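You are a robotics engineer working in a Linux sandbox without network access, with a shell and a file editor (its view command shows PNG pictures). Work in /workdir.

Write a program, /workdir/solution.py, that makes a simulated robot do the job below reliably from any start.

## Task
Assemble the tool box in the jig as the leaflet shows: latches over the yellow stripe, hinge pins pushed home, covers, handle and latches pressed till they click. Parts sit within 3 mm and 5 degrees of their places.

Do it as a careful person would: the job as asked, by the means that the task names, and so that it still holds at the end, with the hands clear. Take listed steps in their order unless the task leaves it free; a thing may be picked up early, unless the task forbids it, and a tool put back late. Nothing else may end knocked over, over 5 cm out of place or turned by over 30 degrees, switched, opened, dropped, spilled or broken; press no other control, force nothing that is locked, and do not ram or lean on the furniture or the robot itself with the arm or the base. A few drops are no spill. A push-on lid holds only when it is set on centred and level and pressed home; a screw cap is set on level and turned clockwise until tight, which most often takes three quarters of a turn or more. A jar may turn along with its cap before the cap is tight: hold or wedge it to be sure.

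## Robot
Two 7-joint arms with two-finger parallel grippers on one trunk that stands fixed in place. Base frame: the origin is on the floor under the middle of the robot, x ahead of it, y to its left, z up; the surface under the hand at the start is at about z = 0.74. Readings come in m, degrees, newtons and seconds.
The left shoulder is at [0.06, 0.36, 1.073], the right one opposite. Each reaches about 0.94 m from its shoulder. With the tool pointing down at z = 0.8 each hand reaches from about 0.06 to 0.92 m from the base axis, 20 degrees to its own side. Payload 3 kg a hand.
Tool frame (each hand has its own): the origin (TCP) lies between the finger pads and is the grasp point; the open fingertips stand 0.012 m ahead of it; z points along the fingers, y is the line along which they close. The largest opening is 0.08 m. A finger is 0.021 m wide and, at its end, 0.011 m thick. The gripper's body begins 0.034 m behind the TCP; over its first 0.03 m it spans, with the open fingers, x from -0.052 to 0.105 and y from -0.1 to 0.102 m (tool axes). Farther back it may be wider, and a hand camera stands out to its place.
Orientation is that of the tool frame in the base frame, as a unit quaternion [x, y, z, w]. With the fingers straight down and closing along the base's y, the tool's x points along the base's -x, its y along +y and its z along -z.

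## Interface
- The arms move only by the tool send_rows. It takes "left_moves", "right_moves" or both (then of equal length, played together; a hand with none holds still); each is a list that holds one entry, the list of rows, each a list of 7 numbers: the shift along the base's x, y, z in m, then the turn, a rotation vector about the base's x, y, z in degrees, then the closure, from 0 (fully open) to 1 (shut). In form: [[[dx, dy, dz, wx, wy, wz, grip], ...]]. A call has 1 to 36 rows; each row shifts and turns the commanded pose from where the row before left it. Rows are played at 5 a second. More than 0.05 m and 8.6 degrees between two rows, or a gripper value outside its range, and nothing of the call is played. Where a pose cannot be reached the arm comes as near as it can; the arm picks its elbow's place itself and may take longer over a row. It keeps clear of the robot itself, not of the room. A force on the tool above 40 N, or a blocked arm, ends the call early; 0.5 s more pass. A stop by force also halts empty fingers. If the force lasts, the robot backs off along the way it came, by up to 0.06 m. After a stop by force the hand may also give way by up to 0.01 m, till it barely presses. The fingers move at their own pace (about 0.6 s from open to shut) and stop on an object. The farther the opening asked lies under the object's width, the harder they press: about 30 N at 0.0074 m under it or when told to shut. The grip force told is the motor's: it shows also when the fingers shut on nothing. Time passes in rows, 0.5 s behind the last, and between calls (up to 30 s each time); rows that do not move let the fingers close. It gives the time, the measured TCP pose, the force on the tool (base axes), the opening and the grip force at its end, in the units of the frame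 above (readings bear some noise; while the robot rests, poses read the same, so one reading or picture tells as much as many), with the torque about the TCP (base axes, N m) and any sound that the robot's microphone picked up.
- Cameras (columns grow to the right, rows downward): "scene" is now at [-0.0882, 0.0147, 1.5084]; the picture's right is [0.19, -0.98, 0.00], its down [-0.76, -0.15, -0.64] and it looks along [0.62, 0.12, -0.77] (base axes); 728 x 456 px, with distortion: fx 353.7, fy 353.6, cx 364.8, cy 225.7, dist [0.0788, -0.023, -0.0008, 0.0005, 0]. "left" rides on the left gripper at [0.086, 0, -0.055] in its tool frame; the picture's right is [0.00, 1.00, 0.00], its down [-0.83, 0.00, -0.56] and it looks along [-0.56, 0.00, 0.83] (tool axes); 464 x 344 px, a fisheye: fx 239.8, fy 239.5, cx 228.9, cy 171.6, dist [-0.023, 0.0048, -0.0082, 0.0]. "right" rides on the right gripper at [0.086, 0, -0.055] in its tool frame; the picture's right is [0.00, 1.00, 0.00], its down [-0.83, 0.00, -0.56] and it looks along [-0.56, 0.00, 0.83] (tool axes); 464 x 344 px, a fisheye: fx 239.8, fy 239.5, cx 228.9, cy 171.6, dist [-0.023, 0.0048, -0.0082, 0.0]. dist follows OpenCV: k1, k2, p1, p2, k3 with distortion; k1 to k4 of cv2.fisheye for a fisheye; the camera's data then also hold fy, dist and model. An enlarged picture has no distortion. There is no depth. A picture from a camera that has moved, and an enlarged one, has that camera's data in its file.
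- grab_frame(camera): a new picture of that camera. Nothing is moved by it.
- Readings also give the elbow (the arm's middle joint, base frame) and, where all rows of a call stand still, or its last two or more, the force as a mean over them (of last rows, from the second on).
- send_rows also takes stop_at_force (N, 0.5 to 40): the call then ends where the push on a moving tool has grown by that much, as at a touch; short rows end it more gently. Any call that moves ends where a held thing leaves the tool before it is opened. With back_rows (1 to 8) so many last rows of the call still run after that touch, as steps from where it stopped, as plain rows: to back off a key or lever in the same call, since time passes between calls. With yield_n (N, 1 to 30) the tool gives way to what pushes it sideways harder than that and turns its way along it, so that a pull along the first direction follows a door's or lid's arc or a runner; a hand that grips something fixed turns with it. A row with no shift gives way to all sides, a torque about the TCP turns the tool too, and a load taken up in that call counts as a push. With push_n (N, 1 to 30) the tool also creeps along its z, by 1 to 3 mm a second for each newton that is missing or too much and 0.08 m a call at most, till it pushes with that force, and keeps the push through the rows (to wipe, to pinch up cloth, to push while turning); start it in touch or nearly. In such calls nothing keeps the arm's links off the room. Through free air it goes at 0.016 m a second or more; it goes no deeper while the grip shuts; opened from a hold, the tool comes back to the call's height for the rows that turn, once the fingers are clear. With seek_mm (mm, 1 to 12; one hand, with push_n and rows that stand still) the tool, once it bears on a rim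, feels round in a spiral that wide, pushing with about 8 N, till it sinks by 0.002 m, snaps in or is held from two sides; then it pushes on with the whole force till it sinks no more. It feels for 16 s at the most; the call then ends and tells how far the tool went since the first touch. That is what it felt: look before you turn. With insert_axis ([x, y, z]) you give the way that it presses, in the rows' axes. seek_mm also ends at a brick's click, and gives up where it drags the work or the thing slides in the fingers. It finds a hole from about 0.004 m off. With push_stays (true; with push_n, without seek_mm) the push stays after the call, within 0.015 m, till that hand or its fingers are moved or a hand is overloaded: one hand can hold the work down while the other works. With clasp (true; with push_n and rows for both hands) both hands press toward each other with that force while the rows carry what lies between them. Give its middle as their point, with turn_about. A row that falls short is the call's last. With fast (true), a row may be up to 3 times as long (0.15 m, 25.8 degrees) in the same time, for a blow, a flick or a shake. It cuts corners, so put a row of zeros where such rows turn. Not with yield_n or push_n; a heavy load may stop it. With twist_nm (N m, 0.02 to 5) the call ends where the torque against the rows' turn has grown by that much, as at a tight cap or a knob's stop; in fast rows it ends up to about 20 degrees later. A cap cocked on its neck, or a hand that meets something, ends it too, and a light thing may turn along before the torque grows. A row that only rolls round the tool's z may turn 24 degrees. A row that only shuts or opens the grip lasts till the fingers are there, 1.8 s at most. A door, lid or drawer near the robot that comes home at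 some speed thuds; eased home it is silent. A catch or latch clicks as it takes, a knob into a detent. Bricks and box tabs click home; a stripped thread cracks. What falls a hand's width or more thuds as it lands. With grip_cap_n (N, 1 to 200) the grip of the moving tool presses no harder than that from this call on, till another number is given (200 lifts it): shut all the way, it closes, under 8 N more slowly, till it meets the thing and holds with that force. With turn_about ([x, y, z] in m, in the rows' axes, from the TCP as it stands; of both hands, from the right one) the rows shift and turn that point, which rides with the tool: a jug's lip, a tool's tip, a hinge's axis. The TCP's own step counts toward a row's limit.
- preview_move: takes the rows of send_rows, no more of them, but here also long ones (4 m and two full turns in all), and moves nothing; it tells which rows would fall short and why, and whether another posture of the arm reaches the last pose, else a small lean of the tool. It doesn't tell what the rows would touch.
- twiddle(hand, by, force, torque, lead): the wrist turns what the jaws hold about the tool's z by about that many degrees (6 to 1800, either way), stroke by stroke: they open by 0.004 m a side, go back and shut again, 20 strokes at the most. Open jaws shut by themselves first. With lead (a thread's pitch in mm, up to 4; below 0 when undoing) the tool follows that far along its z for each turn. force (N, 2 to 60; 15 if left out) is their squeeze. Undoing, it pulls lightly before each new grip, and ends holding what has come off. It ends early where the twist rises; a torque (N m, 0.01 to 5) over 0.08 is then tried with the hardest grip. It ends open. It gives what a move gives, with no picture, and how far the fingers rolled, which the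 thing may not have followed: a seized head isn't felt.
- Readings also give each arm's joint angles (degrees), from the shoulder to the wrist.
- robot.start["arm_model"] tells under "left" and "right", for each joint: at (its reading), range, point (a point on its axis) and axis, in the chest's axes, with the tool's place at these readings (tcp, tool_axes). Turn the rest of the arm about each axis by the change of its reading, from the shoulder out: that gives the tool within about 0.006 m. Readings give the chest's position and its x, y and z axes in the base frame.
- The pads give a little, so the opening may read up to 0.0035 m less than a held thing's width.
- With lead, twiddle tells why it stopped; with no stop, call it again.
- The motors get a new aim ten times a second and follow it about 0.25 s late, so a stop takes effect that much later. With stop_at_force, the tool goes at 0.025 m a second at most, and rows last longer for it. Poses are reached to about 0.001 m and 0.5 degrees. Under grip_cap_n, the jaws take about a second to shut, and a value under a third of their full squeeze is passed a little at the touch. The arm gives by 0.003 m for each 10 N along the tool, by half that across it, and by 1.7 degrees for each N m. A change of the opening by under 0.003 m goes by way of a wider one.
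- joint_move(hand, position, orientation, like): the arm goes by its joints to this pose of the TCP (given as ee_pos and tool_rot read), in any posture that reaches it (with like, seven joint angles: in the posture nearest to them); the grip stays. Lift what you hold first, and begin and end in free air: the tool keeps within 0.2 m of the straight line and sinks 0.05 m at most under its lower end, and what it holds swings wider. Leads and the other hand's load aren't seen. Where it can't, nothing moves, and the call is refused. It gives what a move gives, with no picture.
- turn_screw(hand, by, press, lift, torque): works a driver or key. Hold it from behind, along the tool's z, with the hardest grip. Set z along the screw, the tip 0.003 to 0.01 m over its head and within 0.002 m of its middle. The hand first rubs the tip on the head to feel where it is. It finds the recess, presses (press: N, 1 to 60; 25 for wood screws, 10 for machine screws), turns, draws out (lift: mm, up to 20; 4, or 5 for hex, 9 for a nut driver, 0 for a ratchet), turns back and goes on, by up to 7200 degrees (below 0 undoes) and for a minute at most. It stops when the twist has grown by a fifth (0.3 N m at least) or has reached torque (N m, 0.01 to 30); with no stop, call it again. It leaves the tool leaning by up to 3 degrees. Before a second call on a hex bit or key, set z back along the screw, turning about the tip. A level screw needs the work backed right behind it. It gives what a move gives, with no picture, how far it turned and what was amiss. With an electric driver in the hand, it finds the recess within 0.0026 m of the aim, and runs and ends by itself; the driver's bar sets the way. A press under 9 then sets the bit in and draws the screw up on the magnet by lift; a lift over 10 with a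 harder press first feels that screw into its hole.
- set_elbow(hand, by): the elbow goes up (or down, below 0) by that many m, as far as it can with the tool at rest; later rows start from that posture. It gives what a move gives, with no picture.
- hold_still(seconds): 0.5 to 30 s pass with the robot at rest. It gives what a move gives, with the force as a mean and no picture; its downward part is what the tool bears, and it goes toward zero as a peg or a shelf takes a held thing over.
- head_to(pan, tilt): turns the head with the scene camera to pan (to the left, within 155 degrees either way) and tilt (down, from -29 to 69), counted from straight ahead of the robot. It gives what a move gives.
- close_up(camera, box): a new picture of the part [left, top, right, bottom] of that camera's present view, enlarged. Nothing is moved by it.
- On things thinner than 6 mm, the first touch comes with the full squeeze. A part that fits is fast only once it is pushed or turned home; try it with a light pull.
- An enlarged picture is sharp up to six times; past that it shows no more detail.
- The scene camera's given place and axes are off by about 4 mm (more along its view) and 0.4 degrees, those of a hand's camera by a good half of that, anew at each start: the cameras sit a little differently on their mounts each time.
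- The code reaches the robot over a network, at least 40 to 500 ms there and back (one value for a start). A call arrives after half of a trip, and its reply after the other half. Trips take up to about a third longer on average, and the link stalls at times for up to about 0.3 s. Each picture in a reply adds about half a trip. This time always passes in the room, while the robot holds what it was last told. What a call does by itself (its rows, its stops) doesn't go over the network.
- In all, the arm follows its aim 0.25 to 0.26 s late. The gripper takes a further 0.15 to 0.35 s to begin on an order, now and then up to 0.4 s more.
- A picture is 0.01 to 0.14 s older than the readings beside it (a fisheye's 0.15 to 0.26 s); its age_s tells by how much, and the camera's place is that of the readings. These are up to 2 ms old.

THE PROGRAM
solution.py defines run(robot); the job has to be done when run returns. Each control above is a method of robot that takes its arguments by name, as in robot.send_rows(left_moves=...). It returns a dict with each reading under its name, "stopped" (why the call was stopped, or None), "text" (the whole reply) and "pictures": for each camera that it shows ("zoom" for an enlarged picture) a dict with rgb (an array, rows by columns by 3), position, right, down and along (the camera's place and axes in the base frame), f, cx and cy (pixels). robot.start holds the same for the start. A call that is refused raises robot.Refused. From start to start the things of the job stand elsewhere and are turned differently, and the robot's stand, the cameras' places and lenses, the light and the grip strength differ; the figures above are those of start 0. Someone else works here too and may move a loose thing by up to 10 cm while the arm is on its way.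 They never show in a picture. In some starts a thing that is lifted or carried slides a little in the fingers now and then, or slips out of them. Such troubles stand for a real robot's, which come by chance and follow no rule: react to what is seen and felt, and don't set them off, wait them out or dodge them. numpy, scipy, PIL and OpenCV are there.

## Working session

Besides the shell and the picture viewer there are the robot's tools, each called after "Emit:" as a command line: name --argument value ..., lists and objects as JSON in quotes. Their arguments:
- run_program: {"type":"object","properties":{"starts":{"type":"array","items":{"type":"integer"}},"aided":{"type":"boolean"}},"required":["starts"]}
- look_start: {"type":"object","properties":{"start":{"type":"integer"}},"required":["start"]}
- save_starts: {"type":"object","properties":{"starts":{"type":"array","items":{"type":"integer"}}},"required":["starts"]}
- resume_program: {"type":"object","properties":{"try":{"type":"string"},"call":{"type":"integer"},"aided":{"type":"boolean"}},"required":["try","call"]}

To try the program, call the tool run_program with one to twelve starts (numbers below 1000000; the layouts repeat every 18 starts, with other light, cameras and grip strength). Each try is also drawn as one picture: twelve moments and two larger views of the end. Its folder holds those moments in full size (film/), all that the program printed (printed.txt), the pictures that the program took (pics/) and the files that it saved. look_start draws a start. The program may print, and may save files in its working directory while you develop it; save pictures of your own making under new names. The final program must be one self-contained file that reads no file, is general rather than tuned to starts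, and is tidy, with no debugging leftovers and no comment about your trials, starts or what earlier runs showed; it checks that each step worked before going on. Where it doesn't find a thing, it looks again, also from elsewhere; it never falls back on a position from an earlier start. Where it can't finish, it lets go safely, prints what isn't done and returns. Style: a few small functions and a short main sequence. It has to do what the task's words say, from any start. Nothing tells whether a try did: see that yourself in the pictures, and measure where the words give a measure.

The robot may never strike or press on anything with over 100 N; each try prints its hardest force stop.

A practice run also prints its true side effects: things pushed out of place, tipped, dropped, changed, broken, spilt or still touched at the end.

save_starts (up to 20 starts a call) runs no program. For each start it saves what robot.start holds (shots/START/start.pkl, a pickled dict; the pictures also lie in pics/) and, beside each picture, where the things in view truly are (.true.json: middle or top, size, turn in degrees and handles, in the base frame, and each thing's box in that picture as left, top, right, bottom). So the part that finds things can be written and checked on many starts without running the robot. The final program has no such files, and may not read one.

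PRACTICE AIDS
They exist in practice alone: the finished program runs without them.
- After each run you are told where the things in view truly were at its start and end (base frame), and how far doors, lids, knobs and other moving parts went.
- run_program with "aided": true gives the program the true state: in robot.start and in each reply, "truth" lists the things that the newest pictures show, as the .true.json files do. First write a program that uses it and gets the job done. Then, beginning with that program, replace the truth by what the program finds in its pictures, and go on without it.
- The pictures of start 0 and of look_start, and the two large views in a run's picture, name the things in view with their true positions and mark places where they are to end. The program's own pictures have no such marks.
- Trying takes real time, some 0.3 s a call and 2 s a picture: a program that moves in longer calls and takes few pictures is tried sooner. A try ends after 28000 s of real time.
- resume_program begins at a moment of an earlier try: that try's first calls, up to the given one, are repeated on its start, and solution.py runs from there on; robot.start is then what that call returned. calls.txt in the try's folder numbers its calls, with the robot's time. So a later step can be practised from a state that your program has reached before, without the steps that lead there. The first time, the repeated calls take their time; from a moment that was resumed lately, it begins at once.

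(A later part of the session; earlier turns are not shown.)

```bash
cd /workdir && cat src/a_geometry.py src/b_models.py src/c_fit.py
```

```text
"""Assembles the small tool box in its jig. Lengths are in mm and angles in degrees throughout.

Every part has a measured model. The head camera finds the parts by colour and outline; the hand
cameras then fit the models' edges, on the table, between the fingers and at their place in the box.
"""
from collections import namedtuple
from contextlib import suppress
from copy import copy
from functools import cached_property, lru_cache
from itertools import product

import cv2
import numpy as np
from scipy.optimize import least_squares
from scipy.spatial.transform import Rotation

# ---------------------------------------------------------------- poses (4 x 4 matrices)

X, Y, Z = np.eye(3)


def shift(x=0.0, y=0.0, z=0.0):
    pose = np.eye(4)
    pose[:3, 3] = x, y, z
    return pose


def turn(x=0.0, y=0.0, z=0.0):
    pose = np.eye(4)
    pose[:3, :3] = cv2.Rodrigues(np.radians([float(x), float(y), float(z)]))[0]
    return pose


def nudge(six):
    return shift(*six[:3]) @ turn(*six[3:])


def six_of(pose):
    return np.r_[pose[:3, 3], Rotation.from_matrix(pose[:3, :3]).as_rotvec(degrees=True)]


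def inv(pose):
    return np.linalg.inv(pose)


def place_of(pose, points):
    return np.asarray(points, float) @ pose[:3, :3].T + pose[:3, 3]


def unit(v):
    return v / (np.linalg.norm(v, axis=-1, keepdims=True) + 1e-12)


def apart(pose, other, point=(0, 0, 0)):
    """The distance between two poses at this point, and the angle between them."""
    return (np.linalg.norm(place_of(pose, point) - place_of(other, point)),
            np.linalg.norm(six_of(inv(pose) @ other)[3:]))


def yaw_of(pose):
    return np.degrees(np.arctan2(pose[1, 0], pose[0, 0]))


def wrap(angle):
    return (angle + 180) % 360 - 180


# ---------------------------------------------------------------- models


class Solid:
    """A convex outline in two axes, drawn out along the third from low to high."""

    def __init__(self, outline, axis, low, high, bevel=0.4, smooth=False, marked=True):
        outline = np.array(outline, float)
        order = np.argsort([k for k in range(3) if k != axis] + [axis])
        n = len(outline)
        self.corners = np.vstack([np.c_[outline, [end] * n] for end in sorted((low, high))])[:, order]
        along = np.roll(outline, -1, 0) - outline
        out = unit(np.c_[along[:, 1], -along[:, 0]])
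        out *= np.sign(np.sum(out * (outline - outline.mean(0)), 1))[:, None]
        self.normals = np.vstack([np.c_[out, [0] * n], [[0, 0, -1], [0, 0, 1]]])[:, order]
        self.offsets = (self.normals @ self.corners.T).max(1)
        self.edges = []
        for i in range(n if marked else 0):
            j = (i + 1) % n
            self.edges += [(i, j, i, n, bevel, False), (n + i, n + j, i, n + 1, bevel, False),
                           (j, n + j, i, j, 0 if smooth else bevel, smooth)]


DIRECTIONS = unit(np.array([v for v in product(range(-2, 3), repeat=3) if max(map(abs, v)) == 2]))


class Ball:
    """A sphere, as points on it and the planes that touch it there."""

    def __init__(self, centre, radius):
        self.corners, self.edges = centre + radius * DIRECTIONS, []
        self.normals, self.offsets = DIRECTIONS, DIRECTIONS @ centre + radius


def block(xs, ys, zs, **look):
    return Solid([(xs[0], ys[0]), (xs[1], ys[0]), (xs[1], ys[1]), (xs[0], ys[1])], 2, *zs, **look)


def rod(axis, centre, radius, low, high, **look):
    angles = np.arange(16) * np.pi / 8
    outline = np.array(centre) + radius * np.c_[np.cos(angles), np.sin(angles)]
    return Solid(outline, axis, low, high, smooth=True, **look)


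def both(half):
    return -half, half


def tray(half_x, half_y, zs, wall, taper=0.0, rim=1.0, foot=1.0):
    """A floor and four walls that lean out by the taper. Only the walls' long edges are marked."""
    def profile(half, s):
        return [(s * (half - inset), z) for inset, z in
                ((taper, zs[0]), (taper + wall, zs[0]), (wall, zs[1]), (0, zs[1]))]
    solids = [block(both(half_x - taper - wall), both(half_y - taper - wall), (zs[0], zs[0] + wall), marked=False)]
    for s, (axis, length, half) in product((-1, 1), ((0, half_x, half_y), (1, half_y, half_x))):
        solids.append(Solid(profile(half, s), axis, *both(length - wall - taper), bevel=rim))
        solids[-1].edges = [(*edge[:4], foot if k == 3 else rim, False) for k, edge in enumerate(solids[-1].edges[2::3]) if k]
    for s, t in product((-1, 1), repeat=2):
        x, y = half_x - wall - taper, half_y - wall - taper
        solids.append(Solid(np.array([(x - 1, y + wall), (x + wall, y - 1), (x, y - 1), (x - 1, y)]) * (s, t), 2, *zs,
                            marked=False))
    return solids


class Model:
    """Convex solids, with points along their edges for fitting and over their faces for clearance."""

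    def __init__(self, solids, colour=None, step=3.0, least=1):
        self.solids, self.colour = solids, colour
        self.corners = np.vstack([s.corners for s in solids])
        self.middle = (self.corners.min(0) + self.corners.max(0)) / 2
        self.radius = np.linalg.norm(self.corners - self.middle, axis=1).max()
        self.half = np.ptp(self.corners, axis=0) / 2
        self.normals = np.vstack([s.normals for s in solids])
        self.offsets = np.concatenate([s.offsets for s in solids])
        self.firsts = np.cumsum([0] + [len(s.offsets) for s in solids[:-1]])
        marks = []
        for s in solids:
            for a, b, f, g, bevel, smooth in s.edges:
                along = s.corners[b] - s.corners[a]
                count = max(least, int(np.linalg.norm(along) / step + 0.37))
                marks += [np.r_[s.corners[a] + along * (k + 0.5) / count, unit(along), s.normals[f], s.normals[g],
                                bevel, smooth] for k in range(count)]
        self.marks = np.array(marks).reshape(-1, 14)
        self.points = np.vstack([self.corners, self.marks[:, :3]])
        self.free = (self.gaps(self.marks[:, :3]) < 0.05).sum(1) < 2

    def gaps(self, points):
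        """How far each point lies outside each solid."""
        return np.maximum.reduceat(points @ self.normals.T - self.offsets, self.firsts, axis=1)

    def crossed(self, starts, ends):
        """Which of these straight lines pass through a solid."""
        above = starts @ self.normals.T - self.offsets
        rate = (ends - starts) @ self.normals.T
        at = -above / np.where(np.abs(rate) < 1e-9, 1e-9, rate)
        enter = np.maximum.reduceat(np.where(rate <= -1e-9, at, 0.0), self.firsts, axis=1)
        leave = np.minimum.reduceat(np.where(rate > -1e-9, at, 1.0), self.firsts, axis=1)
        return (np.maximum(enter, 0) < np.minimum(leave, 1)).any(1)

    def edge_points(self, eye, chosen):
        """Where the chosen marks on the bevelled edges appear from the eye, and their outward directions."""
        point, along, first, second = (self.marks[chosen, k:k + 3] for k in (0, 3, 6, 9))
        bevel, sight = self.marks[chosen, 12:13], unit(eye - point)
        out = unit(np.cross(along, sight))
        out *= np.where(np.sum(out * (first + second), 1) < 0, -1, 1)[:, None]
        facing = np.c_[np.sum(first * sight, 1), np.sum(second * sight, 1)] > 0
        outline = facing[:, 0] ^ facing[:, 1]
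        axis = point - bevel * (first + second) / (1 + np.sum(first * second, 1))[:, None]
        return axis + bevel * np.where(outline[:, None], out, unit(first + second)), out, facing.sum(1)

    def seen_from(self, eye):
        """The marks in sight, and for each whether it is a crease (0), an inner (1) or an outer outline (2)."""
        chosen = np.flatnonzero(self.free)
        _, out, faces = self.edge_points(eye, chosen)
        keep = (faces == 1) | ((faces == 2) & (self.marks[chosen, 13] == 0))
        chosen, out, faces = chosen[keep], out[keep], faces[keep]
        beside = self.marks[chosen, :3] + 0.3 * out * (faces == 1)[:, None]
        near = beside + 0.5 * unit(eye - beside)
        keep = ~self.crossed(near, eye)
        backed = self.crossed(near + 0.7 * out, near + 0.7 * out + 3 * (near - eye))
        return chosen[keep], np.where(faces == 2, 0, np.where(backed, 1, 2))[keep]


def clearance(model, pose, others, most=15.0):
    """The least gap between the model and the others, up to most."""
    for other, at in others:
        relative = inv(at) @ pose
        if np.linalg.norm(place_of(relative, model.middle) - other.middle) < model.radius + other.radius + most:
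            for solid, points in ((other, place_of(relative, model.points)), (model, place_of(inv(relative), other.points))):
                near = (np.abs(points - solid.middle) < solid.half + most).all(1)
                most = solid.gaps(points[near]).min(initial=most)
    return most


# A part's frame: x to the box's right, y to its back (the hinge), z up, the origin under its middle.
SIDES = (-1, 1)
CORNERS = list(product(SIDES, SIDES))
TABLE_Z = 740.0


def jig_blocks():
    def profile(inner, s):
        return np.array([(inner, 0), (inner + 10, 0), (inner + 10, 18), (inner + 5, 18), (inner, 13)]) * (s, 1)
    return [solid for s, t in CORNERS for solid in (Solid(profile(130.8, s), 1, t * 36, t * 58),
                                                    Solid(profile(65.85, t), 0, s * 103, s * 125))]


def body_solids():
    solids = tray(130, 65, (0, 68), 2.5, 1) + [block(both(126), both(61), (0, 4), marked=False)]
    for s in SIDES:
        solids += [block((s * x, s * (x + 10)), (65.5, 82.6), (58.5, 89)) for x in (87, 115)]
        solids += [block((s * 57, s * 93), (-65, -74.5), (49, 53), bevel=0.8)]
        solids += [block((s * 43 + k * 1.8, s * 43 + k * 4.9), (t * 62.5, t * 57.3), (4, 45)) for k, t in CORNERS]
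    return solids


def lid_solids():
    solids = tray(130, 65, (4, 32), 2.5) + [block(both(127), both(62), (0, 7.5), marked=False)]
    for s in SIDES:
        solids += [block((s * 71, s * 73.6), both(62.5), (7, 32), bevel=0.8),
                   block((s * 99, s * 113.7), (65, 82.2), (7.5, 24.5)), rod(0, (-72.8, 22.3), 2.9, s * 54.5, s * 96)]
        solids += [block((s * x, s * (x + 3.7)), (-65, -77.5), (13.5, 26.7)) for x in (50.8, 96)]
    for s, t in CORNERS:
        solids += [rod(2, (s * 100.8, t * 36.3), 2.7, 7, 17, bevel=0),
                   block((s * 45.3 + t * 10.45, s * 45.3 + t * 13), both(14.2), (7, 19.5), bevel=0.8),
                   block((s * 34.85, s * 55.75), (t * 11.5, t * 14.2), (7, 19.5), bevel=0.8)]
    return solids


PALM = Solid([(-24, -33), (24, -33), (32, -75), (32, -125), (-32, -125), (-32, -75)], 1, -103, 103)


@lru_cache(maxsize=None)
def hand_model(opening):
    """The room that a hand takes up."""
    fingers = [block(both(half), (s * opening / 2, s * (opening / 2 + thick)), zs)
               for s in SIDES for half, thick, zs in ((10.5, 11, (-4, 12)), (11.7, 21, (-34, -4)))]
    camera = Solid([(98, -46), (114, -69), (90, -86), (28, -110), (28, -92), (74, -62)], 1, -18, 18)
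    back = Solid([(-20, -40), (-52, -40), (-64, -54), (-64, -90), (-20, -90)], 1, -22, 22)
    bulges = [Ball((0, s * 51, -76.3), 53) for s in SIDES]
    return Model([*fingers, *bulges, PALM, camera, back, rod(2, (0, 0), 55, -290, -125)], step=5)


@lru_cache(maxsize=None)
def hand_as_seen(opening):
    """What a hand hides from the cameras."""
    finger = [[(0, 12), (11, 12), (12.5, -6), (0, -6)], [(6, -6), (12.5, -6), (26, -34), (26, -40), (6, -40)]]
    return Model([PALM] + [Solid((np.array(piece) + (opening / 2, 0)) * (s, 1), 0, -10.5, 10.5)
                           for s in SIDES for piece in finger], step=50)


JIG = Model(jig_blocks(), "red")
PLATE = Model([block(both(154.3), both(87.5), (-12, 0))], step=6)
STRIPE = Model([block(both(100), (-87, -72), (-1, 0.2))], "yellow")
BODY = Model(body_solids(), "dark", 4)
LID = Model(lid_solids(), "lime")
DIVIDER = Model([block(both(1.5), both(61.3), (0, 56), bevel=0.2)], "orange", 6, 7)
CUPS = {colour: Model(tray(38.2, 30.2, (0, 50.4), 2, 3) + [
    Solid([(-25, 2), (25, 2), (28, 50.4), (11.5, 58.3), (-11.5, 58.3), (-28, 50.4)], 0, -1.25, 1.25)], colour)
    for colour in ("yellow", "red")}
HOLDER = Model([block(both(11), both(46), (0, 14), bevel=0.1)], "blue")
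COVER = Model([block(both(29.5), both(64.5), (5, 7.8), bevel=1), block(both(25), both(60), (0, 5)),
               block(both(5.8), both(25.5), (7.8, 21), bevel=1.2)], "green")
HANDLE = Model([block(both(53.7), both(10.6), (34.8, 49), bevel=2.2)]
               + [block((s * 35.6, s * 55), both(10.6), (0, 39.2), bevel=1.2) for s in SIDES]
               + [block((x - 1.2, x + 1.2), both(11.3), (36.7, 50.6), bevel=1) for x in range(-30, 31, 10)], "dark", 2.5)
# The pin's origin is under its head and its shaft runs along x; the latch's is the top of its front face.
PIN = Model([rod(0, (0, 0), 5.5, -12, 0, bevel=1), rod(0, (0, 0), 2.1, 0, 40, bevel=1)], "red", 2)
PIN_HEAD = Model(PIN.solids[:1], "red", 2)
LATCH = Model([block(both(20), ys, zs, bevel=0.6) for ys, zs in (
    ((0, 3.7), (-59.8, 0)), ((3.7, 13.6), (-21.5, -17)), ((10.2, 13.6), (-29.7, -21.5)))], "red", 2)
PIN_BLOCK = Model([block(both(35), both(16), (0, 37))], "dark")
PIN_HEADS = Model([rod(1, (s * 22, 25.8), 5.5, -31, -19, bevel=1) for s in SIDES], "red", 2)
RACK = Model([block(both(31), both(30), (0, 4))]
             + [block((s * 22 + t * 1.8, s * 22 + t * 6), both(30), (4, 18)) for s, t in CORNERS], "dark")
RAIL = Model([block(both(64.6), both(17), (0, 5), bevel=0.6), block(both(62.5), both(2.5), (5, 45), bevel=0.6)])
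LEAFLET = Model([Solid([(0, 0), (148.5, 257), (152, 255), (4, 0)], 0, -210, 210)], "pale", 12)
FINISHED_BOX = Model([block(both(139), (-82, 83), (0, 100)), block(both(55), both(11), (100, 122))], step=6)


# ---------------------------------------------------------------- fitting models to pictures

HUES = {"red": (2, 10), "orange": (20, 9), "yellow": (48, 19), "lime": (79, 11), "green": (100, 11), "blue": (221, 20)}


def ramp(values, none, full):
    return np.clip((values - none) / (full - none), 0, 1)


class View:
    """An enlarged picture with its camera's pose; for a hand's camera also the tool's pose and the opening."""

    def __init__(self, picture, pose, tool=None, opening=None, zoom=1.0):
        self.pose, self.tool, self.opening = pose, tool, opening
        self.f, self.centre = zoom * picture["f"], np.array([picture["cx"], picture["cy"]])
        self.rgb = cv2.GaussianBlur(np.asarray(picture["rgb"], np.float32), (0, 0), 0.6)
        self.size = np.array(self.rgb.shape[1::-1])
        self.maps = {}

    def shrunk(self, by):
        small = copy(self)
        small.size, small.f, small.centre, small.maps = self.size // by, self.f / by, (self.centre + 0.5) / by - 0.5, {}
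        small.rgb = cv2.resize(self.rgb, small.size, interpolation=cv2.INTER_AREA)
        return small

    def pixels(self, points):
        local = place_of(inv(self.pose), points)
        return self.centre + self.f * local[..., :2] / np.maximum(local[..., 2:], 1.0)

    def ground(self, pixel, z):
        """The point at height z that is seen at this pixel."""
        ray = self.pose[:3, :3] @ np.r_[(np.asarray(pixel) - self.centre) / self.f, 1]
        return self.pose[:3, 3] + ray * (z - self.pose[2, 3]) / min(ray[2], -1e-3)

    def likeness(self, colour):
        """For each pixel, how much it looks like that colour, from 0 to 1."""
        if colour not in self.maps:
            hue, saturation, value = cv2.split(cv2.cvtColor(self.rgb / 255, cv2.COLOR_RGB2HSV))
            plain = ramp(saturation, 0.5, 0.35)
            table = np.percentile(value, 70)
            if colour == "dark":
                like = plain * ramp(value, 0.7 * table, 0.5 * table)
            elif colour == "pale":
                like = plain * ramp(value, 0.75 * table + 0.25, 0.5 * table + 0.5)
            else:
                middle, spread = HUES[colour]
                like = ramp(np.abs(wrap(hue - middle)), 1.5 * spread, 0.5 * spread)
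                like *= ramp(saturation, 0.2, 0.45) * ramp(value, 0.08, 0.18)
            self.maps[colour] = like.astype(np.float32)
        return self.maps[colour]


def hand_in(view):
    """The fingers that hide a part of a hand camera's view."""
    return [] if view.tool is None else [(hand_as_seen(round(view.opening)), view.tool)]


def sample(image, pixels):
    pixels = pixels.astype(np.float32)
    return cv2.remap(image, pixels[..., 0], pixels[..., 1], cv2.INTER_LINEAR, borderMode=cv2.BORDER_REPLICATE)


class Edges:
    """A model's edges as they should appear in a view, and the picture's contrast across each of them."""

    def __init__(self, view, model, pose, others, reach):
        eye = place_of(inv(pose), view.pose[:3, 3])
        chosen, kind = model.seen_from(eye)
        local, out, _ = model.edge_points(eye, chosen)
        points = place_of(pose, local)
        pixels = view.pixels(points)
        along = view.pixels(place_of(pose, local + model.marks[chosen, 3:6])) - pixels
        outward = view.pixels(place_of(pose, local + out)) - pixels
        keep = ((pixels > 3) & (pixels < view.size - 4)).all(1)
        keep &= np.linalg.norm(along, axis=1) > 0.25 * np.linalg.norm(outward, axis=1)
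        for other, at in others:
            back = inv(at) @ pose
            sight, aside = unit(eye - model.middle), place_of(inv(back), other.middle) - model.middle
            for side in (-1, 1) if np.linalg.norm(np.cross(sight, aside)) < model.radius + other.radius else ():
                near = place_of(back, local + side * out + 2.5 * unit(eye - local))
                keep &= ~other.crossed(near, place_of(back, eye))
        self.view, self.chosen, self.kind = view, chosen[keep], kind[keep]
        self.points, self.pixels, along = points[keep], pixels[keep], unit(along[keep])
        self.normals = np.c_[along[:, 1], -along[:, 0]]
        self.normals *= np.sign(np.sum(self.normals * outward[keep], 1))[:, None]
        self.weights = np.array([0.15, 0.3, 1.0])[self.kind]
        self.scale = view.f / np.linalg.norm(eye - model.middle)
        self.half = int(np.clip(reach * self.scale, 5, 90))
        self.contrast = self.read_contrast(model.colour, along) if keep.any() else np.zeros((0, 2 * self.half + 1))

    def read_contrast(self, colour, along):
        steps = np.arange(-self.half - 3, self.half + 4)[None, :, None]
        lines = self.pixels[:, None] + steps * self.normals[:, None]
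        rgb = np.mean([sample(self.view.rgb, lines + k * along[:, None]) for k in (-1.5, 0, 1.5)], 0)
        jump = np.linalg.norm(rgb[:, 4:-2] - rgb[:, 2:-4], axis=2) / np.sqrt(rgb[:, 3:-3].mean(2) / 128 + 0.1)
        contrast = jump / (jump + 30)
        if colour:
            like = sample(self.view.likeness(colour), lines)
            drop = np.clip(2 * (like[:, :-6] - like[:, 6:]), -0.5, 1)
            contrast *= np.where(self.kind[:, None] == 2, 0.45 + 0.55 * drop, 1)
        return contrast

    def slopes(self, frame):
        """How many pixels each edge moves for a unit nudge of the model in this frame."""
        moves = [frame @ nudge(0.1 * axis) @ inv(frame) for axis in np.eye(6)]
        return np.stack([self.moved(place_of(move, self.points)) / 0.1 for move in moves], 1)

    def moved(self, points):
        return np.sum((self.view.pixels(points) - self.pixels) * self.normals, 1)

    def peaks(self, blur):
        """For each edge the offset of the contrast peak nearest to it, and that peak's height."""
        c, offsets = self.contrast, np.arange(1 - self.half, self.half)
        tops = np.where((c[:, 1:-1] >= c[:, :-2]) & (c[:, 1:-1] > c[:, 2:]), c[:, 1:-1], 0)
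        best = np.argmax(tops ** 2 * np.exp(-0.5 * (offsets / blur) ** 2), 1)
        left, top, right = (c[np.arange(len(c)), best + k] for k in range(3))
        fine = np.clip(0.5 * (left - right) / np.minimum(left - 2 * top + right, -1e-6), -0.5, 0.5)
        return offsets[best] + fine, tops[np.arange(len(c)), best]

    def trust(self, blur):
        """The peaks' offsets, and their weights for a least-squares step."""
        offsets, heights = self.peaks(blur)
        return offsets, self.weights * np.clip(heights / 0.3, 0, 1) ** 2 / (1 + (2 * offsets / blur) ** 2) ** 2

    def matched(self):
        offsets, heights = self.peaks(2.0)
        return (np.abs(offsets) < max(1.3, 0.5 * self.scale)) & (heights > 0.14)


def best_nudge(edge_sets, frame, spread):
    """Searches the nudges within the spread for the one that lays the edges on most contrast."""
    rng = np.random.default_rng(0)
    slopes = [e.slopes(frame) for e in edge_sets]
    tries = rng.normal(size=(2500, 6)) * spread
    for narrow in (0.3, 0.15, 0.07, 0.03):
        score = -0.002 * np.sum((tries / spread) ** 2, 1)
        for e, slope in zip(edge_sets, slopes):
            blur = max(0.8, 0.5 * narrow * np.median(np.linalg.norm(slope * spread, axis=1)))
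            soft = cv2.dilate(e.contrast, np.ones((1, 2 * int(blur) + 1), np.uint8))
            soft = cv2.GaussianBlur(soft, (0, 1), blur)
            columns = np.clip(np.rint(slope @ tries.T).astype(int) + e.half, 0, 2 * e.half)
            score += e.weights @ np.take_along_axis(soft, columns, 1) / e.weights.sum()
        best = tries[np.argsort(-score)[:20]]
        tries = np.vstack([best, np.repeat(best, 40, 0) + rng.normal(size=(800, 6)) * spread * narrow])
    return best[0]


def shown(edge_sets, outer):
    """The share of the outer or the inner edges that the pictures show; less if those of one direction are missing."""
    matched, whole, found = [np.zeros(4)], 1e-6 * np.eye(3), 1e-6 * np.eye(3)
    for e in edge_sets:
        chosen = (e.kind == 2) == outer
        normals = e.normals[chosen] @ e.view.pose[:3, :2].T
        matched.append(e.matched()[chosen])
        whole, found = whole + normals.T @ normals, found + normals.T @ (normals * matched[-1][:, None])
    weakest = np.linalg.eigvals(np.linalg.solve(whole, found)).real.min() if outer else 1
    return min(np.concatenate(matched).mean(), weakest + 0.2)


# A thing counts as seen when a fit shows this share of its outline.
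SEEN = 0.4
Fit = namedtuple("Fit", "pose outline inner")


def fit(model, pose, views, spread, others=(), frame=None):
    """Fits a model that lies within about the spread (along and about the frame's axes) of this pose.

    Gives the pose, and the shares of the outline and of the inner edges that the pictures show there."""
    spread = np.maximum(spread, 1e-3)
    frame = pose @ shift(*model.middle) if frame is None else frame
    total, reach = np.zeros(6), 2.5 * (spread[:3].max() + np.radians(spread[3:].max()) * model.radius)

    def edges_at(reach):
        at = frame @ nudge(total) @ inv(frame) @ pose
        found = [Edges(v, model, at, [*others, *hand_in(v)], reach) for v in views]
        return at, [e for e in found if len(e.kind) >= 6]

    for narrow in (1.0, 0.35):
        at, edge_sets = edges_at(reach * narrow)
        if edge_sets and reach * narrow > 1.5:
            total += best_nudge(edge_sets, frame @ shift(*total[:3]), spread * narrow)
    for blur in (3.0, 2.0, 1.5, 1.5):
        at, edge_sets = edges_at(2.0)
        normal, pull = np.diag(spread ** -2.0), -total / spread ** 2
        for e in edge_sets:
            slope, (offsets, weights) = e.slopes(frame @ shift(*total[:3])), e.trust(blur * max(1, e.scale / 4))
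            weights = weights / max(1, (e.scale / 3) ** 2)
            normal, pull = normal + slope.T @ (slope * weights[:, None]), pull + slope.T @ (offsets * weights)
        total += np.linalg.solve(normal, pull)
    at, edge_sets = edges_at(2.0)
    return Fit(at, shown(edge_sets, True), shown(edge_sets, False))


def better(found, other, margin):
    """The other fit if it is better by this margin, else the first."""
    return other if other.outline + other.inner > found.outline + found.inner + margin else found
```

```bash
cd /workdir && cat src/d_motion.py src/e_find.py
```

```text
# ---------------------------------------------------------------- arms

DOWN = turn(y=180)
# Each joint's axis and the link that follows it, from the shoulder out.
LINKS = ((Z, shift()), (Y, shift()), (Z, shift(82.5, 0, 316)), (Y, shift(-82.5, 0, 384)), (Z, shift()), (Y, shift(-88)),
         (Z, shift(z=207)))
UPPER_ARM, FOREARM, UPPER_ARM_SKEW, FOREARM_SKEW, WRIST_OFFSET, WRIST_TO_TCP = 326.6, 392.8, 14.63, 12.13, 88.0, 207.0


def tool_pose(position, spin=0.0, lean=(0.0, 0.0)):
    """The tool points down with its camera toward the robot, is spun about z and then leant about x and y."""
    return shift(*position) @ turn(*lean) @ turn(z=spin) @ DOWN


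def dot(a, b):
    return np.sum(a * b, -1, keepdims=True)


def angle_about(axis, start, end):
    return np.degrees(np.arctan2(dot(np.cross(start, end), axis), dot(start, end)))


def corner_angle(side, other, opposite):
    return np.degrees(np.arccos(np.clip((side ** 2 + other ** 2 - opposite ** 2) / (2 * side * other), -1, 1)))


def straight(start, goal, step):
    """Poses along the straight line to the goal, no more than a step and seven degrees apart."""
    move, swivel = goal[:3, 3] - start[:3, 3], six_of(goal @ inv(start))[3:]
    count = int(max(np.linalg.norm(move) / step, np.linalg.norm(swivel) / 7)) + 1
    return [shift(*start[:3, 3] + k * move) @ turn(*k * swivel) @ shift(*-start[:3, 3]) @ start
            for k in np.arange(1, count + 1) / count]


def camera_pose(picture):
    pose = shift(*1000 * np.asarray(picture["position"]))
    pose[:3, :3] = Rotation.from_matrix(np.c_[picture["right"], picture["down"], picture["along"]]).as_matrix()
    return pose


def box_round(lens, camera, points, least):
    """The box of a camera's picture that holds these points."""
    local = place_of(inv(camera), points)
    spread = np.linalg.norm(local[:, :2], axis=1, keepdims=True) + 1e-9
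    angle = np.minimum(np.arctan2(spread, local[:, 2:]), 1.2)
    fisheye = lens.get("model") == "fisheye"
    pixels = (lens["cx"], lens["cy"]) + lens["f"] * local[:, :2] / spread * (angle if fisheye else np.tan(angle))
    size = np.array(np.shape(lens["rgb"])[1::-1])
    if fisheye:
        pixels = np.clip(pixels, size * (0.16, 0), size * (0.84, 0.88))
    low, high = np.clip(pixels.min(0), 0, size), np.clip(pixels.max(0), 0, size)
    half = np.maximum((high - low) / 2 + 4, least / 2)
    middle = np.clip((low + high) / 2, np.minimum(half, size / 2), size - np.minimum(half, size / 2))
    return [int(v) for v in np.r_[np.maximum(middle - half, 0), np.minimum(middle + half, size)]]


class Trouble(Exception):
    """Something is not as it should be; the step is taken up again after a new look."""


class Arm:
    """One arm with its hand and camera.

    aim: the commanded pose; load: the part held; gripped: the grip it was taken with; hold: its pose in the tool;
    misses: the poses at which something has gone wrong."""

    def __init__(self, robot, name):
        self.robot, self.name, self.reply = robot, name, robot.start
        self.shoulder = 1000 * (np.array(robot.start["chest position"]) + robot.start["arm_model"][name]["point"][0])
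        self.side = np.sign(self.shoulder[1])
        self.mirror = np.array([-self.side, 1] * 4)[:7]
        self.lens = robot.start["pictures"][name]
        self.mount = inv(self.tool) @ camera_pose(self.lens)
        self.aim, self.asked, self.zoom = self.tool, self.opening, 1.0
        self.load, self.gripped, self.hold, self.clicked, self.misses = None, None, None, False, []
        self.home = tool_pose((380, self.side * 540, 1130), self.side * 20)

    @property
    def tool(self):
        pose = shift(*1000 * np.array(self.reply[self.name + "_ee_pos"]))
        pose[:3, :3] = Rotation.from_quat(self.reply[self.name + "_tool_rot"]).as_matrix()
        return pose

    @property
    def opening(self):
        return 1000 * self.reply[self.name + "_width"]

    @property
    def force(self):
        return np.array(self.reply[self.name + "_force"])

    def forward(self, joints):
        pose = shift(*self.shoulder)
        for angle, (axis, link) in zip(joints * self.mirror, LINKS):
            pose = pose @ turn(*angle * axis) @ link
        return pose

    def posture(self, tools):
        """The joint angles that reach these poses with the elbow right over the arm, and the wrist's place."""
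        along = tools[..., :3, 2]
        pivot = tools[..., :3, 3] - WRIST_TO_TCP * along - self.shoulder
        forearm = ahead = unit(pivot * (1, 1, 0))
        for _ in range(10):
            hinge = unit(np.cross(forearm, along) + 1e-4 * np.cross(Z, ahead))
            hinge = np.where((dot(forearm, along) > 0.9) & (dot(hinge, np.cross(Z, ahead)) < 0), -hinge, hinge)
            wrist = pivot - WRIST_OFFSET * np.cross(along, hinge)
            stretch, ahead = np.sqrt(dot(wrist, wrist)), unit(wrist * (1, 1, 0))
            slope = np.degrees(np.arccos(wrist[..., 2:] / stretch))
            upper = slope - corner_angle(UPPER_ARM, stretch, FOREARM) - UPPER_ARM_SKEW
            lower = slope + corner_angle(FOREARM, stretch, UPPER_ARM) + FOREARM_SKEW
            forearm = unit(forearm / 2 + ahead * np.sin(np.radians(lower)) + Z * np.cos(np.radians(lower)))
        joints = np.concatenate([angle_about(Z, X, ahead), upper, 0 * upper, lower - upper,
                                 angle_about(forearm, np.cross(Z, ahead), hinge), angle_about(hinge, forearm, along),
                                 angle_about(along, hinge, tools[..., :3, 1])], -1) * self.mirror
        joints[..., 6] = wrap(joints[..., 6] + 45) - 45
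        return joints, wrist

    def strain(self, tools):
        """A cost that grows near a miss and toward the arm's limits, and is endless beyond them."""
        joints, wrist = self.posture(tools)
        stretch, reach = np.linalg.norm(wrist, axis=-1), np.linalg.norm(wrist[..., :2], axis=-1)
        twist, bend, roll = np.abs(joints[..., 4]), joints[..., 5], np.abs(joints[..., 6] + 45)
        from_trunk = np.linalg.norm((wrist + self.shoulder)[..., :2], axis=-1)
        excess = np.array([(stretch - 630) / 25, (340 - reach) / 30, (40 - bend).clip(max=28) / 12,
                           (twist - 50) / 20, (roll - 110) / 20, (300 - from_trunk) / 30])
        within = (stretch < 705) & (reach > 255) & (bend > -15) & (twist < np.clip(2.4 * bend, 20, 110)) & (roll < 150)
        shunned = sum(8 * np.exp(8 * (np.sum(tools[..., :3, :3] * miss[:3, :3], (-1, -2)) - 3))
                      * (np.linalg.norm(tools[..., :3, 3] - miss[:3, 3], axis=-1) < 80) for miss in self.misses)
        return np.where(within, np.sum(excess.clip(0) ** 2, 0) + shunned, np.inf)

    def arc(self, start, goal):
        """The poses that the tool passes when all joints turn evenly from the one pose to the other."""
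        first, last = self.posture(np.array([start, goal]))[0]
        return [self.forward(joints) for joints in np.linspace(first, last, int(np.abs(last - first).max() / 6) + 3)]

    def arrived(self, reply, poses):
        """Takes in the reply to a move through these poses; false if it was stopped or fell short."""
        self.reply, self.aim = reply, poses[-1]
        self.clicked |= "heard: snap" in reply["text"]
        short = reply["stopped"] or max(apart(self.aim, self.tool)) > 12 or "out of reach" in reply["text"]
        if short:
            way, nearest = unit((poses[-1] - poses[0])[:3, 3]), min(poses, key=lambda pose: sum(apart(pose, self.tool)))
            along = shift(*way * (way @ (self.tool - nearest)[:3, 3])) @ nearest
            self.aim = along if max(apart(along, self.tool)) < 2 else self.tool
        if self.load and (self.opening < 0.8 or "left the tool" in (reply["stopped"] or "")):
            part, self.load = self.load, None
            part.pose, part.lost = self.tool @ self.hold, True
            raise Trouble("the %s has slipped out of the fingers" % part.kind.name)
        return not short

    def play(self, poses, **options):
        """Sends the rows that lead through these poses."""
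        poses, closure = np.array([self.aim, *poses]), float(np.clip(1 - self.asked / 80, 0, 1))
        steps = np.diff(np.round(poses[:, :3, 3], 1), axis=0) / 1000
        rows = [[*map(float, step), *map(float, six_of(after @ inv(before))[3:]), closure]
                for step, before, after in zip(steps, poses, poses[1:])]
        return self.arrived(self.robot.send_rows(**{self.name + "_moves": [rows]}, **options), poses)

    def go(self, *goals, step=45.0, rest=0, **options):
        """Goes straight through the goals, then rests for so many rows; false if it was stopped."""
        poses = [self.aim]
        for goal in goals:
            poses += straight(poses[-1], goal, step)
        poses = poses[1:] + rest * poses[-1:]
        return all(self.play(poses[first:first + 36], **options) for first in range(0, len(poses), 36))

    def swing(self, goal):
        """Goes to the goal by the joints, which also brings the elbow back over the arm."""
        try:
            reply = self.robot.joint_move(hand=self.name, position=list(goal[:3, 3] / 1000), like=list(self.posture(goal)[0]),
                                          orientation=list(Rotation.from_matrix(goal[:3, :3]).as_quat()))
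        except self.robot.Refused:
            return self.go(*self.arc(self.aim, goal)[1:-1], goal)
        return self.arrived(reply, [self.aim, goal])

    def settle(self, goal, within=1.0):
        """Goes slowly to the goal, and takes out what friction and the load leave between it and the tool."""
        for _ in range(4):
            self.go(goal, step=5)
            error = six_of(inv(self.aim) @ self.tool)
            self.aim = self.aim @ nudge(0.35 * error)
            if np.abs(error).max() < within:
                break

    def grip(self, opening):
        self.asked = opening
        self.play([self.aim])

    def look(self, points):
        """An enlarged picture of these points, taken at rest."""
        camera = self.tool @ self.mount
        picture = self.robot.close_up(camera=self.name, box=box_round(self.lens, camera, points, 80))
        return View(picture["pictures"]["zoom"], camera, self.tool, self.opening, self.zoom)


# ---------------------------------------------------------------- finding things


def silhouette(view, placed, corner=(0, 0), size=None):
    """The pixels that these models, each at its pose, cover in a window of the view."""
    mask = np.zeros((view.size if size is None else size)[::-1], np.uint8)
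    for model, pose in placed:
        for solid in model.solids:
            pixels = np.clip(view.pixels(place_of(pose, solid.corners)) - corner, -4000, 4000)
            cv2.fillConvexPoly(mask, cv2.convexHull(np.rint(4 * pixels).astype(np.int32)), 1, shift=2)
    return mask


def grown(mask, by):
    return cv2.dilate(mask, cv2.getStructuringElement(cv2.MORPH_ELLIPSE, (2 * by + 1, 2 * by + 1)))


def upright_frame(model, pose):
    """A frame along the base's axes in the middle of the model."""
    return shift(*place_of(pose, model.middle))


class Evidence:
    """Where a view shows a model's colour that no known thing explains."""

    def __init__(self, view, model, known):
        self.view, self.model = view, model
        like = view.likeness(model.colour)
        own = grown(silhouette(view, [(m, p) for m, p in known if m.colour == model.colour]), 2)
        hidden = silhouette(view, [(m, p) for m, p in known + hand_in(view) if m not in (PLATE, STRIPE)])
        self.free = like * (1 - own)
        self.inside = np.where(hidden | own, self.free, 2 * like - 1)

    def density(self, distance):
        """How much of the colour lies together round each pixel, and within how many pixels."""
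        radius = max(2, int(0.6 * np.median(self.model.half) * self.view.f / distance))
        return cv2.blur(cv2.blur(self.free, (radius + 1,) * 2), (radius + 1,) * 2), radius

    def spots(self, count, height, allowed):
        """Points at that height where most of the colour lies together."""
        dense, radius = self.density(np.linalg.norm(self.view.ground(self.view.size / 2, height) - self.view.pose[:3, 3]))
        spots = []
        while len(spots) < count and dense.max() > 0.1:
            at = cv2.minMaxLoc(dense)[3]
            cv2.circle(dense, at, 3 * radius, 0, -1)
            spots += [spot for spot in [self.view.ground(at, height)] if allowed(spot)]
        return spots

    def slide(self, pose, reach):
        """Slides the silhouette over the picture by up to reach; gives the best score and the pose for it."""
        view = self.view
        pixels, middle = view.pixels(place_of(pose, self.model.corners)), place_of(pose, self.model.middle)
        reach = int(reach * view.f / np.linalg.norm(middle - view.pose[:3, 3]))
        corner = np.floor(pixels.min(0)).astype(int) - 5
        size = np.minimum(np.ceil(pixels.max(0)).astype(int) + 6 - corner, view.size)
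        mask = silhouette(view, [(self.model, pose)], corner, size)
        move = np.float32([[1, 0, reach - corner[0]], [0, 1, reach - corner[1]]])
        scores = sum(cv2.matchTemplate(cv2.warpAffine(image, move, size + 2 * reach), np.float32(shape), cv2.TM_CCORR)
                     for image, shape in ((self.inside, mask), (-self.free, grown(mask, 4) - grown(mask, 1))))
        _, best, _, at = cv2.minMaxLoc(scores)
        there = view.ground(view.pixels(middle) + at - reach, middle[2])
        return best / max(mask.sum(), 1), shift(*there - middle) @ pose

    def guesses(self, rests, count, allowed):
        """Scores and poses, the best first, for the model resting in one of these ways."""
        found = []
        for spot in self.spots(count, place_of(rests[0], self.model.middle)[2], allowed):
            for rest in rests:
                middle = place_of(rest, self.model.middle)
                there = self.view.ground(self.view.pixels(spot), middle[2])
                found.append(self.slide(shift(*there - middle) @ rest, 0.6 * self.model.radius))
        return sorted((g for g in found if allowed(place_of(g[1], self.model.middle))), key=lambda g: -g[0])


def resting(model, rotations, span=360, height=TABLE_Z):
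    """The model on the table in each of these ways, at every tenth degree of that span."""
    poses = [shift(z=height - place_of(rotation, model.corners)[:, 2].min()) @ rotation for rotation in rotations]
    return [turn(z=yaw) @ pose for pose in poses for yaw in range(0, span, 10)]


def find_jig(view):
    """The jig's rough pose: a long, narrow yellow patch with the red blocks beside it."""
    blocks, found = Evidence(view, JIG, []), [(0.0, None)]
    for contour in cv2.findContours(np.uint8(view.likeness("yellow") > 0.4), cv2.RETR_LIST, cv2.CHAIN_APPROX_NONE)[0]:
        points = np.float32([view.ground(pixel, TABLE_Z + 12)[:2] for pixel in contour[:, 0]])
        middle, (length, width), angle = cv2.minAreaRect(points)
        if 50 < max(length, width) < 230 and min(length, width) < 30:
            for yaw, off in product((0, 180), (-4, 0, 4)):
                pose = shift(*middle, TABLE_Z + 12) @ turn(z=angle + 90 * (width > length) + yaw + off)
                found.append(blocks.slide(pose @ shift(y=-STRIPE.middle[1]), 80))
    return max(found, key=lambda guess: guess[0])[1]


def sharpest(views, model, pose):
    """The view that shows the model there largest, of those that show it whole."""
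    def worth(view):
        pixels = view.pixels(place_of(pose, model.points))
        return np.mean(((pixels > 0) & (pixels < view.size)).all(1)) ** 4 * view.f
    return max(views, key=worth)


def refit(model, pose, views, known, spread=3.0):
    """Fits a model that rests near this pose. Its size in the picture may be off; its height is kept."""
    view = sharpest(views, model, pose)
    found = fit(model, pose, [view], (spread, spread, 3, 0.2, 0.2, 4), known, upright_frame(model, pose))
    middle = place_of(found.pose, model.middle)
    level = view.ground(view.pixels(middle), place_of(pose, model.middle)[2])
    return found._replace(pose=shift(*level - middle) @ found.pose)


def find(model, rests, views, known, allowed, least=0.6):
    """The best pose for the model in the first view, checked by its edges; None if it isn't there."""
    guesses, tried, best = Evidence(views[0], model, known).guesses(rests, 8, allowed), [], (least, None)
    for score, pose in guesses:
        gaps = [apart(pose, other, model.middle) for other in tried]
        if len(tried) < 6 and score > max(0, guesses[0][0] - 0.3) and all(far > 20 or angle > 35 for far, angle in gaps):
            tried.append(pose)
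            found = refit(model, pose, views, known, max(3.0, model.radius / 25))
            best = max(best, (found.outline + found.inner + 0.3 * score, found.pose), key=lambda pair: pair[0])
    return best[1]


def scan(model, pose, view, known, moves):
    """For a thing with no colour of its own: the pose, of those so moved, that lays its edges on most contrast."""
    edges, seen = Edges(view, model, pose, [], 2), 1 - grown(silhouette(view, known), 2)
    pixels = view.pixels(edges.points + moves[:, None])
    jump = np.linalg.norm(sample(view.rgb, pixels + edges.normals) - sample(view.rgb, pixels - edges.normals), axis=2)
    scores = np.where(sample(seen, pixels), jump / (jump + 20), 0.25) @ np.sqrt(edges.weights)
    return shift(*moves[np.argmax(scores)]) @ pose


def gatherings(model, views, known, around, reach):
    """Points in space near this one where two or more views show the model's colour, the likeliest first."""
    steps = np.arange(-reach, reach, 5)
    grid = np.array(list(product(around[0] + steps, around[1] + steps, TABLE_Z + np.arange(3, 140, 6))))
    levels = []
    for view in views:
        dense, _ = Evidence(view, model, known).density(np.linalg.norm(around - view.pose[:3, 3]))
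        columns, rows = np.int32(np.clip(view.pixels(grid) + 1.5, 0, view.size + 1)).T
        levels.append(np.pad(dense, 1)[rows, columns])
    levels = np.sort(levels, 0)
    level, found = levels[-2] + 0.5 * levels[0], []
    while len(found) < 2 and level.max() > 0.25:
        near = np.linalg.norm(grid - grid[np.argmax(level)], axis=1) < model.radius + 25
        found.append(grid[near & (level > 0.75 * level.max())].mean(0))
        level[near] = 0
    return found


def attitudes(twins, fine):
    """Turns that lay a part on each of its six sides; if fine, also those between. Twins count once."""
    ups = []
    for up in DIRECTIONS:
        if (fine or np.abs(up).max() > 0.99) and all(up @ twin[:3, :3] @ other < 0.98 for twin in twins for other in ups):
            ups.append(up)
    tilts = [turn(*Rotation.align_vectors([Z, unit(Y + X)], [up, unit(Y + X)], [1, 1e-6])[0].as_rotvec(degrees=True)) for up in ups]
    return [turn(z=yaw) @ tilt for tilt in tilts for yaw in range(0, 360, 20)]


def overlay(evidence, pose, reach, lying=False):
    """Slides the silhouette in every view; gives the mean score, and the pose on which the views agree best.

    A lying part keeps its height; no part sinks into the table."""
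    model, normal, pull, scores = evidence[0].model, np.diag([1e-3, 1e-3, 1e3 if lying else 1e-3]), np.zeros(3), []
    middle, moves = place_of(pose, model.middle), []
    for each in evidence:
        score, slid = each.slide(pose, reach)
        sight = unit(place_of(slid, model.middle) - each.view.pose[:3, 3])
        across = np.eye(3) - np.outer(sight, sight)
        scores.append(score)
        moves.append((across, (slid - pose)[:3, 3]))
        normal, pull = normal + max(score, 0.05) * across, pull + max(score, 0.05) * across @ moves[-1][1]
    move = np.linalg.solve(normal, pull)
    move[2] = max(move[2], TABLE_Z - 3 - place_of(pose, model.corners)[:, 2].min())
    discord = np.mean([np.linalg.norm(across @ (own - move)) for across, own in moves]) / model.radius
    return np.mean(scores) - discord, shift(*move) @ pose


def distinct(kind, scored, count):
    """The best few poses, of which no two are much alike."""
    kept = []
    for _, pose in sorted(scored, key=lambda pair: -pair[0]):
        turns = np.array([pose @ twin for twin in kind.twins])[:, :3, :3]
        if len(kept) < count and all(np.sum(turns * other[:3, :3], (1, 2)).max() < 2.9 for other in kept):
            kept.append(pose)
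    return kept


def likely_poses(kind, views, known, point, lying, fine):
    """Poses round this point in which the part's silhouette covers its colour in all views."""
    def jiggled(pose, spread):
        return pose @ shift(*paint.middle) @ turn(*rng.normal(size=3) * spread) @ shift(*-paint.middle)

    evidence, paint = [Evidence(view.shrunk(4), kind.paint, known) for view in views], kind.paint
    rng = np.random.default_rng(0)
    poses = [shift(*point) @ attitude @ shift(*-paint.middle) for attitude in attitudes(kind.twins, fine)]
    poses = [laid(kind.model, pose) if lying else pose for pose in poses]
    scored = [overlay(evidence, pose, 0.6 * paint.radius + 5, lying) for pose in poses]
    poses = distinct(kind, scored, (5 if lying else 20 if fine else 10) * (1 if paint is kind.model or fine else 2))
    for spread in (9, 4) * fine:
        poses = [best_of(overlay(evidence, jiggled(pose, spread * (k > 0)), 0.25 * paint.radius) for k in range(20))
                 for pose in poses]
    if lying:
        poses = [best_of(overlay(evidence, swivelled(paint, pose, yaw), 0.25 * paint.radius, True) for yaw in range(-9, 10, 3))
                 for pose in poses]
    return poses


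def laid(model, pose):
    """The pose raised or lowered till the model touches the table."""
    return shift(z=TABLE_Z - place_of(pose, model.corners)[:, 2].min()) @ pose


def swivelled(model, pose, yaw):
    middle = place_of(pose, model.middle)
    return shift(*middle) @ turn(z=yaw) @ shift(*-middle) @ pose


def best_of(scored):
    return max(scored, key=lambda pair: pair[0])[1]


def levelled(model, pose):
    """The pose laid exactly flat on the table if it nearly is."""
    middle, up = place_of(pose, model.middle), np.round(pose[2, :3])
    flat = laid(model, shift(*middle) @ turn(*np.degrees(np.cross(pose[:3, :3] @ up, Z))) @ shift(*-middle) @ pose)
    return flat if np.abs(place_of(flat, model.corners) - place_of(pose, model.corners)).max() < 1.8 else pose


def judged(model, pose, views, known, spreads):
    """Fits the model freely near this pose; gives a score and the pose."""
    for far, angle in spreads:
        found = fit(model, pose, views, (far,) * 3 + (angle,) * 3, known)
        pose = found.pose
    return found.outline + 0.6 * found.inner, levelled(model, pose)


def unsupported(model, pose, known):
    """By how much the model would float there, or reach into something."""
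    return abs(min(clearance(model, pose, known), place_of(pose, model.corners)[:, 2].min() - TABLE_Z))


def examine(kind, views, known, point, expected):
    """The pose of a part that lies anyhow near this point, perhaps at one of the expected poses; None if it isn't there."""
    def weigh(guesses, spreads):
        for guess in guesses:
            score, pose = judged(model, guess, views, known, spreads)
            scored.append((score - 0.05 * max(0, unsupported(model, pose, known) - 2), pose))

    model, scored = kind.model, [(0.55, None)]
    weigh([pose for pose in expected if np.linalg.norm(place_of(pose, model.middle) - point) < model.radius + 20], [(2.5, 3)])
    for lying, fine in ((True, False), (False, False), (False, True)):
        if max(score for score, _ in scored) < 1.05 or lying:
            weigh(likely_poses(kind, views, known, point, lying, fine), [(3, 7), (1.5, 3)])
            best = best_of(scored)
            weigh([] if best is None else [best @ flip for flip in four_ways(model)[1:]], [(3, 3), (1.5, 2)])
    return best_of(scored)
```

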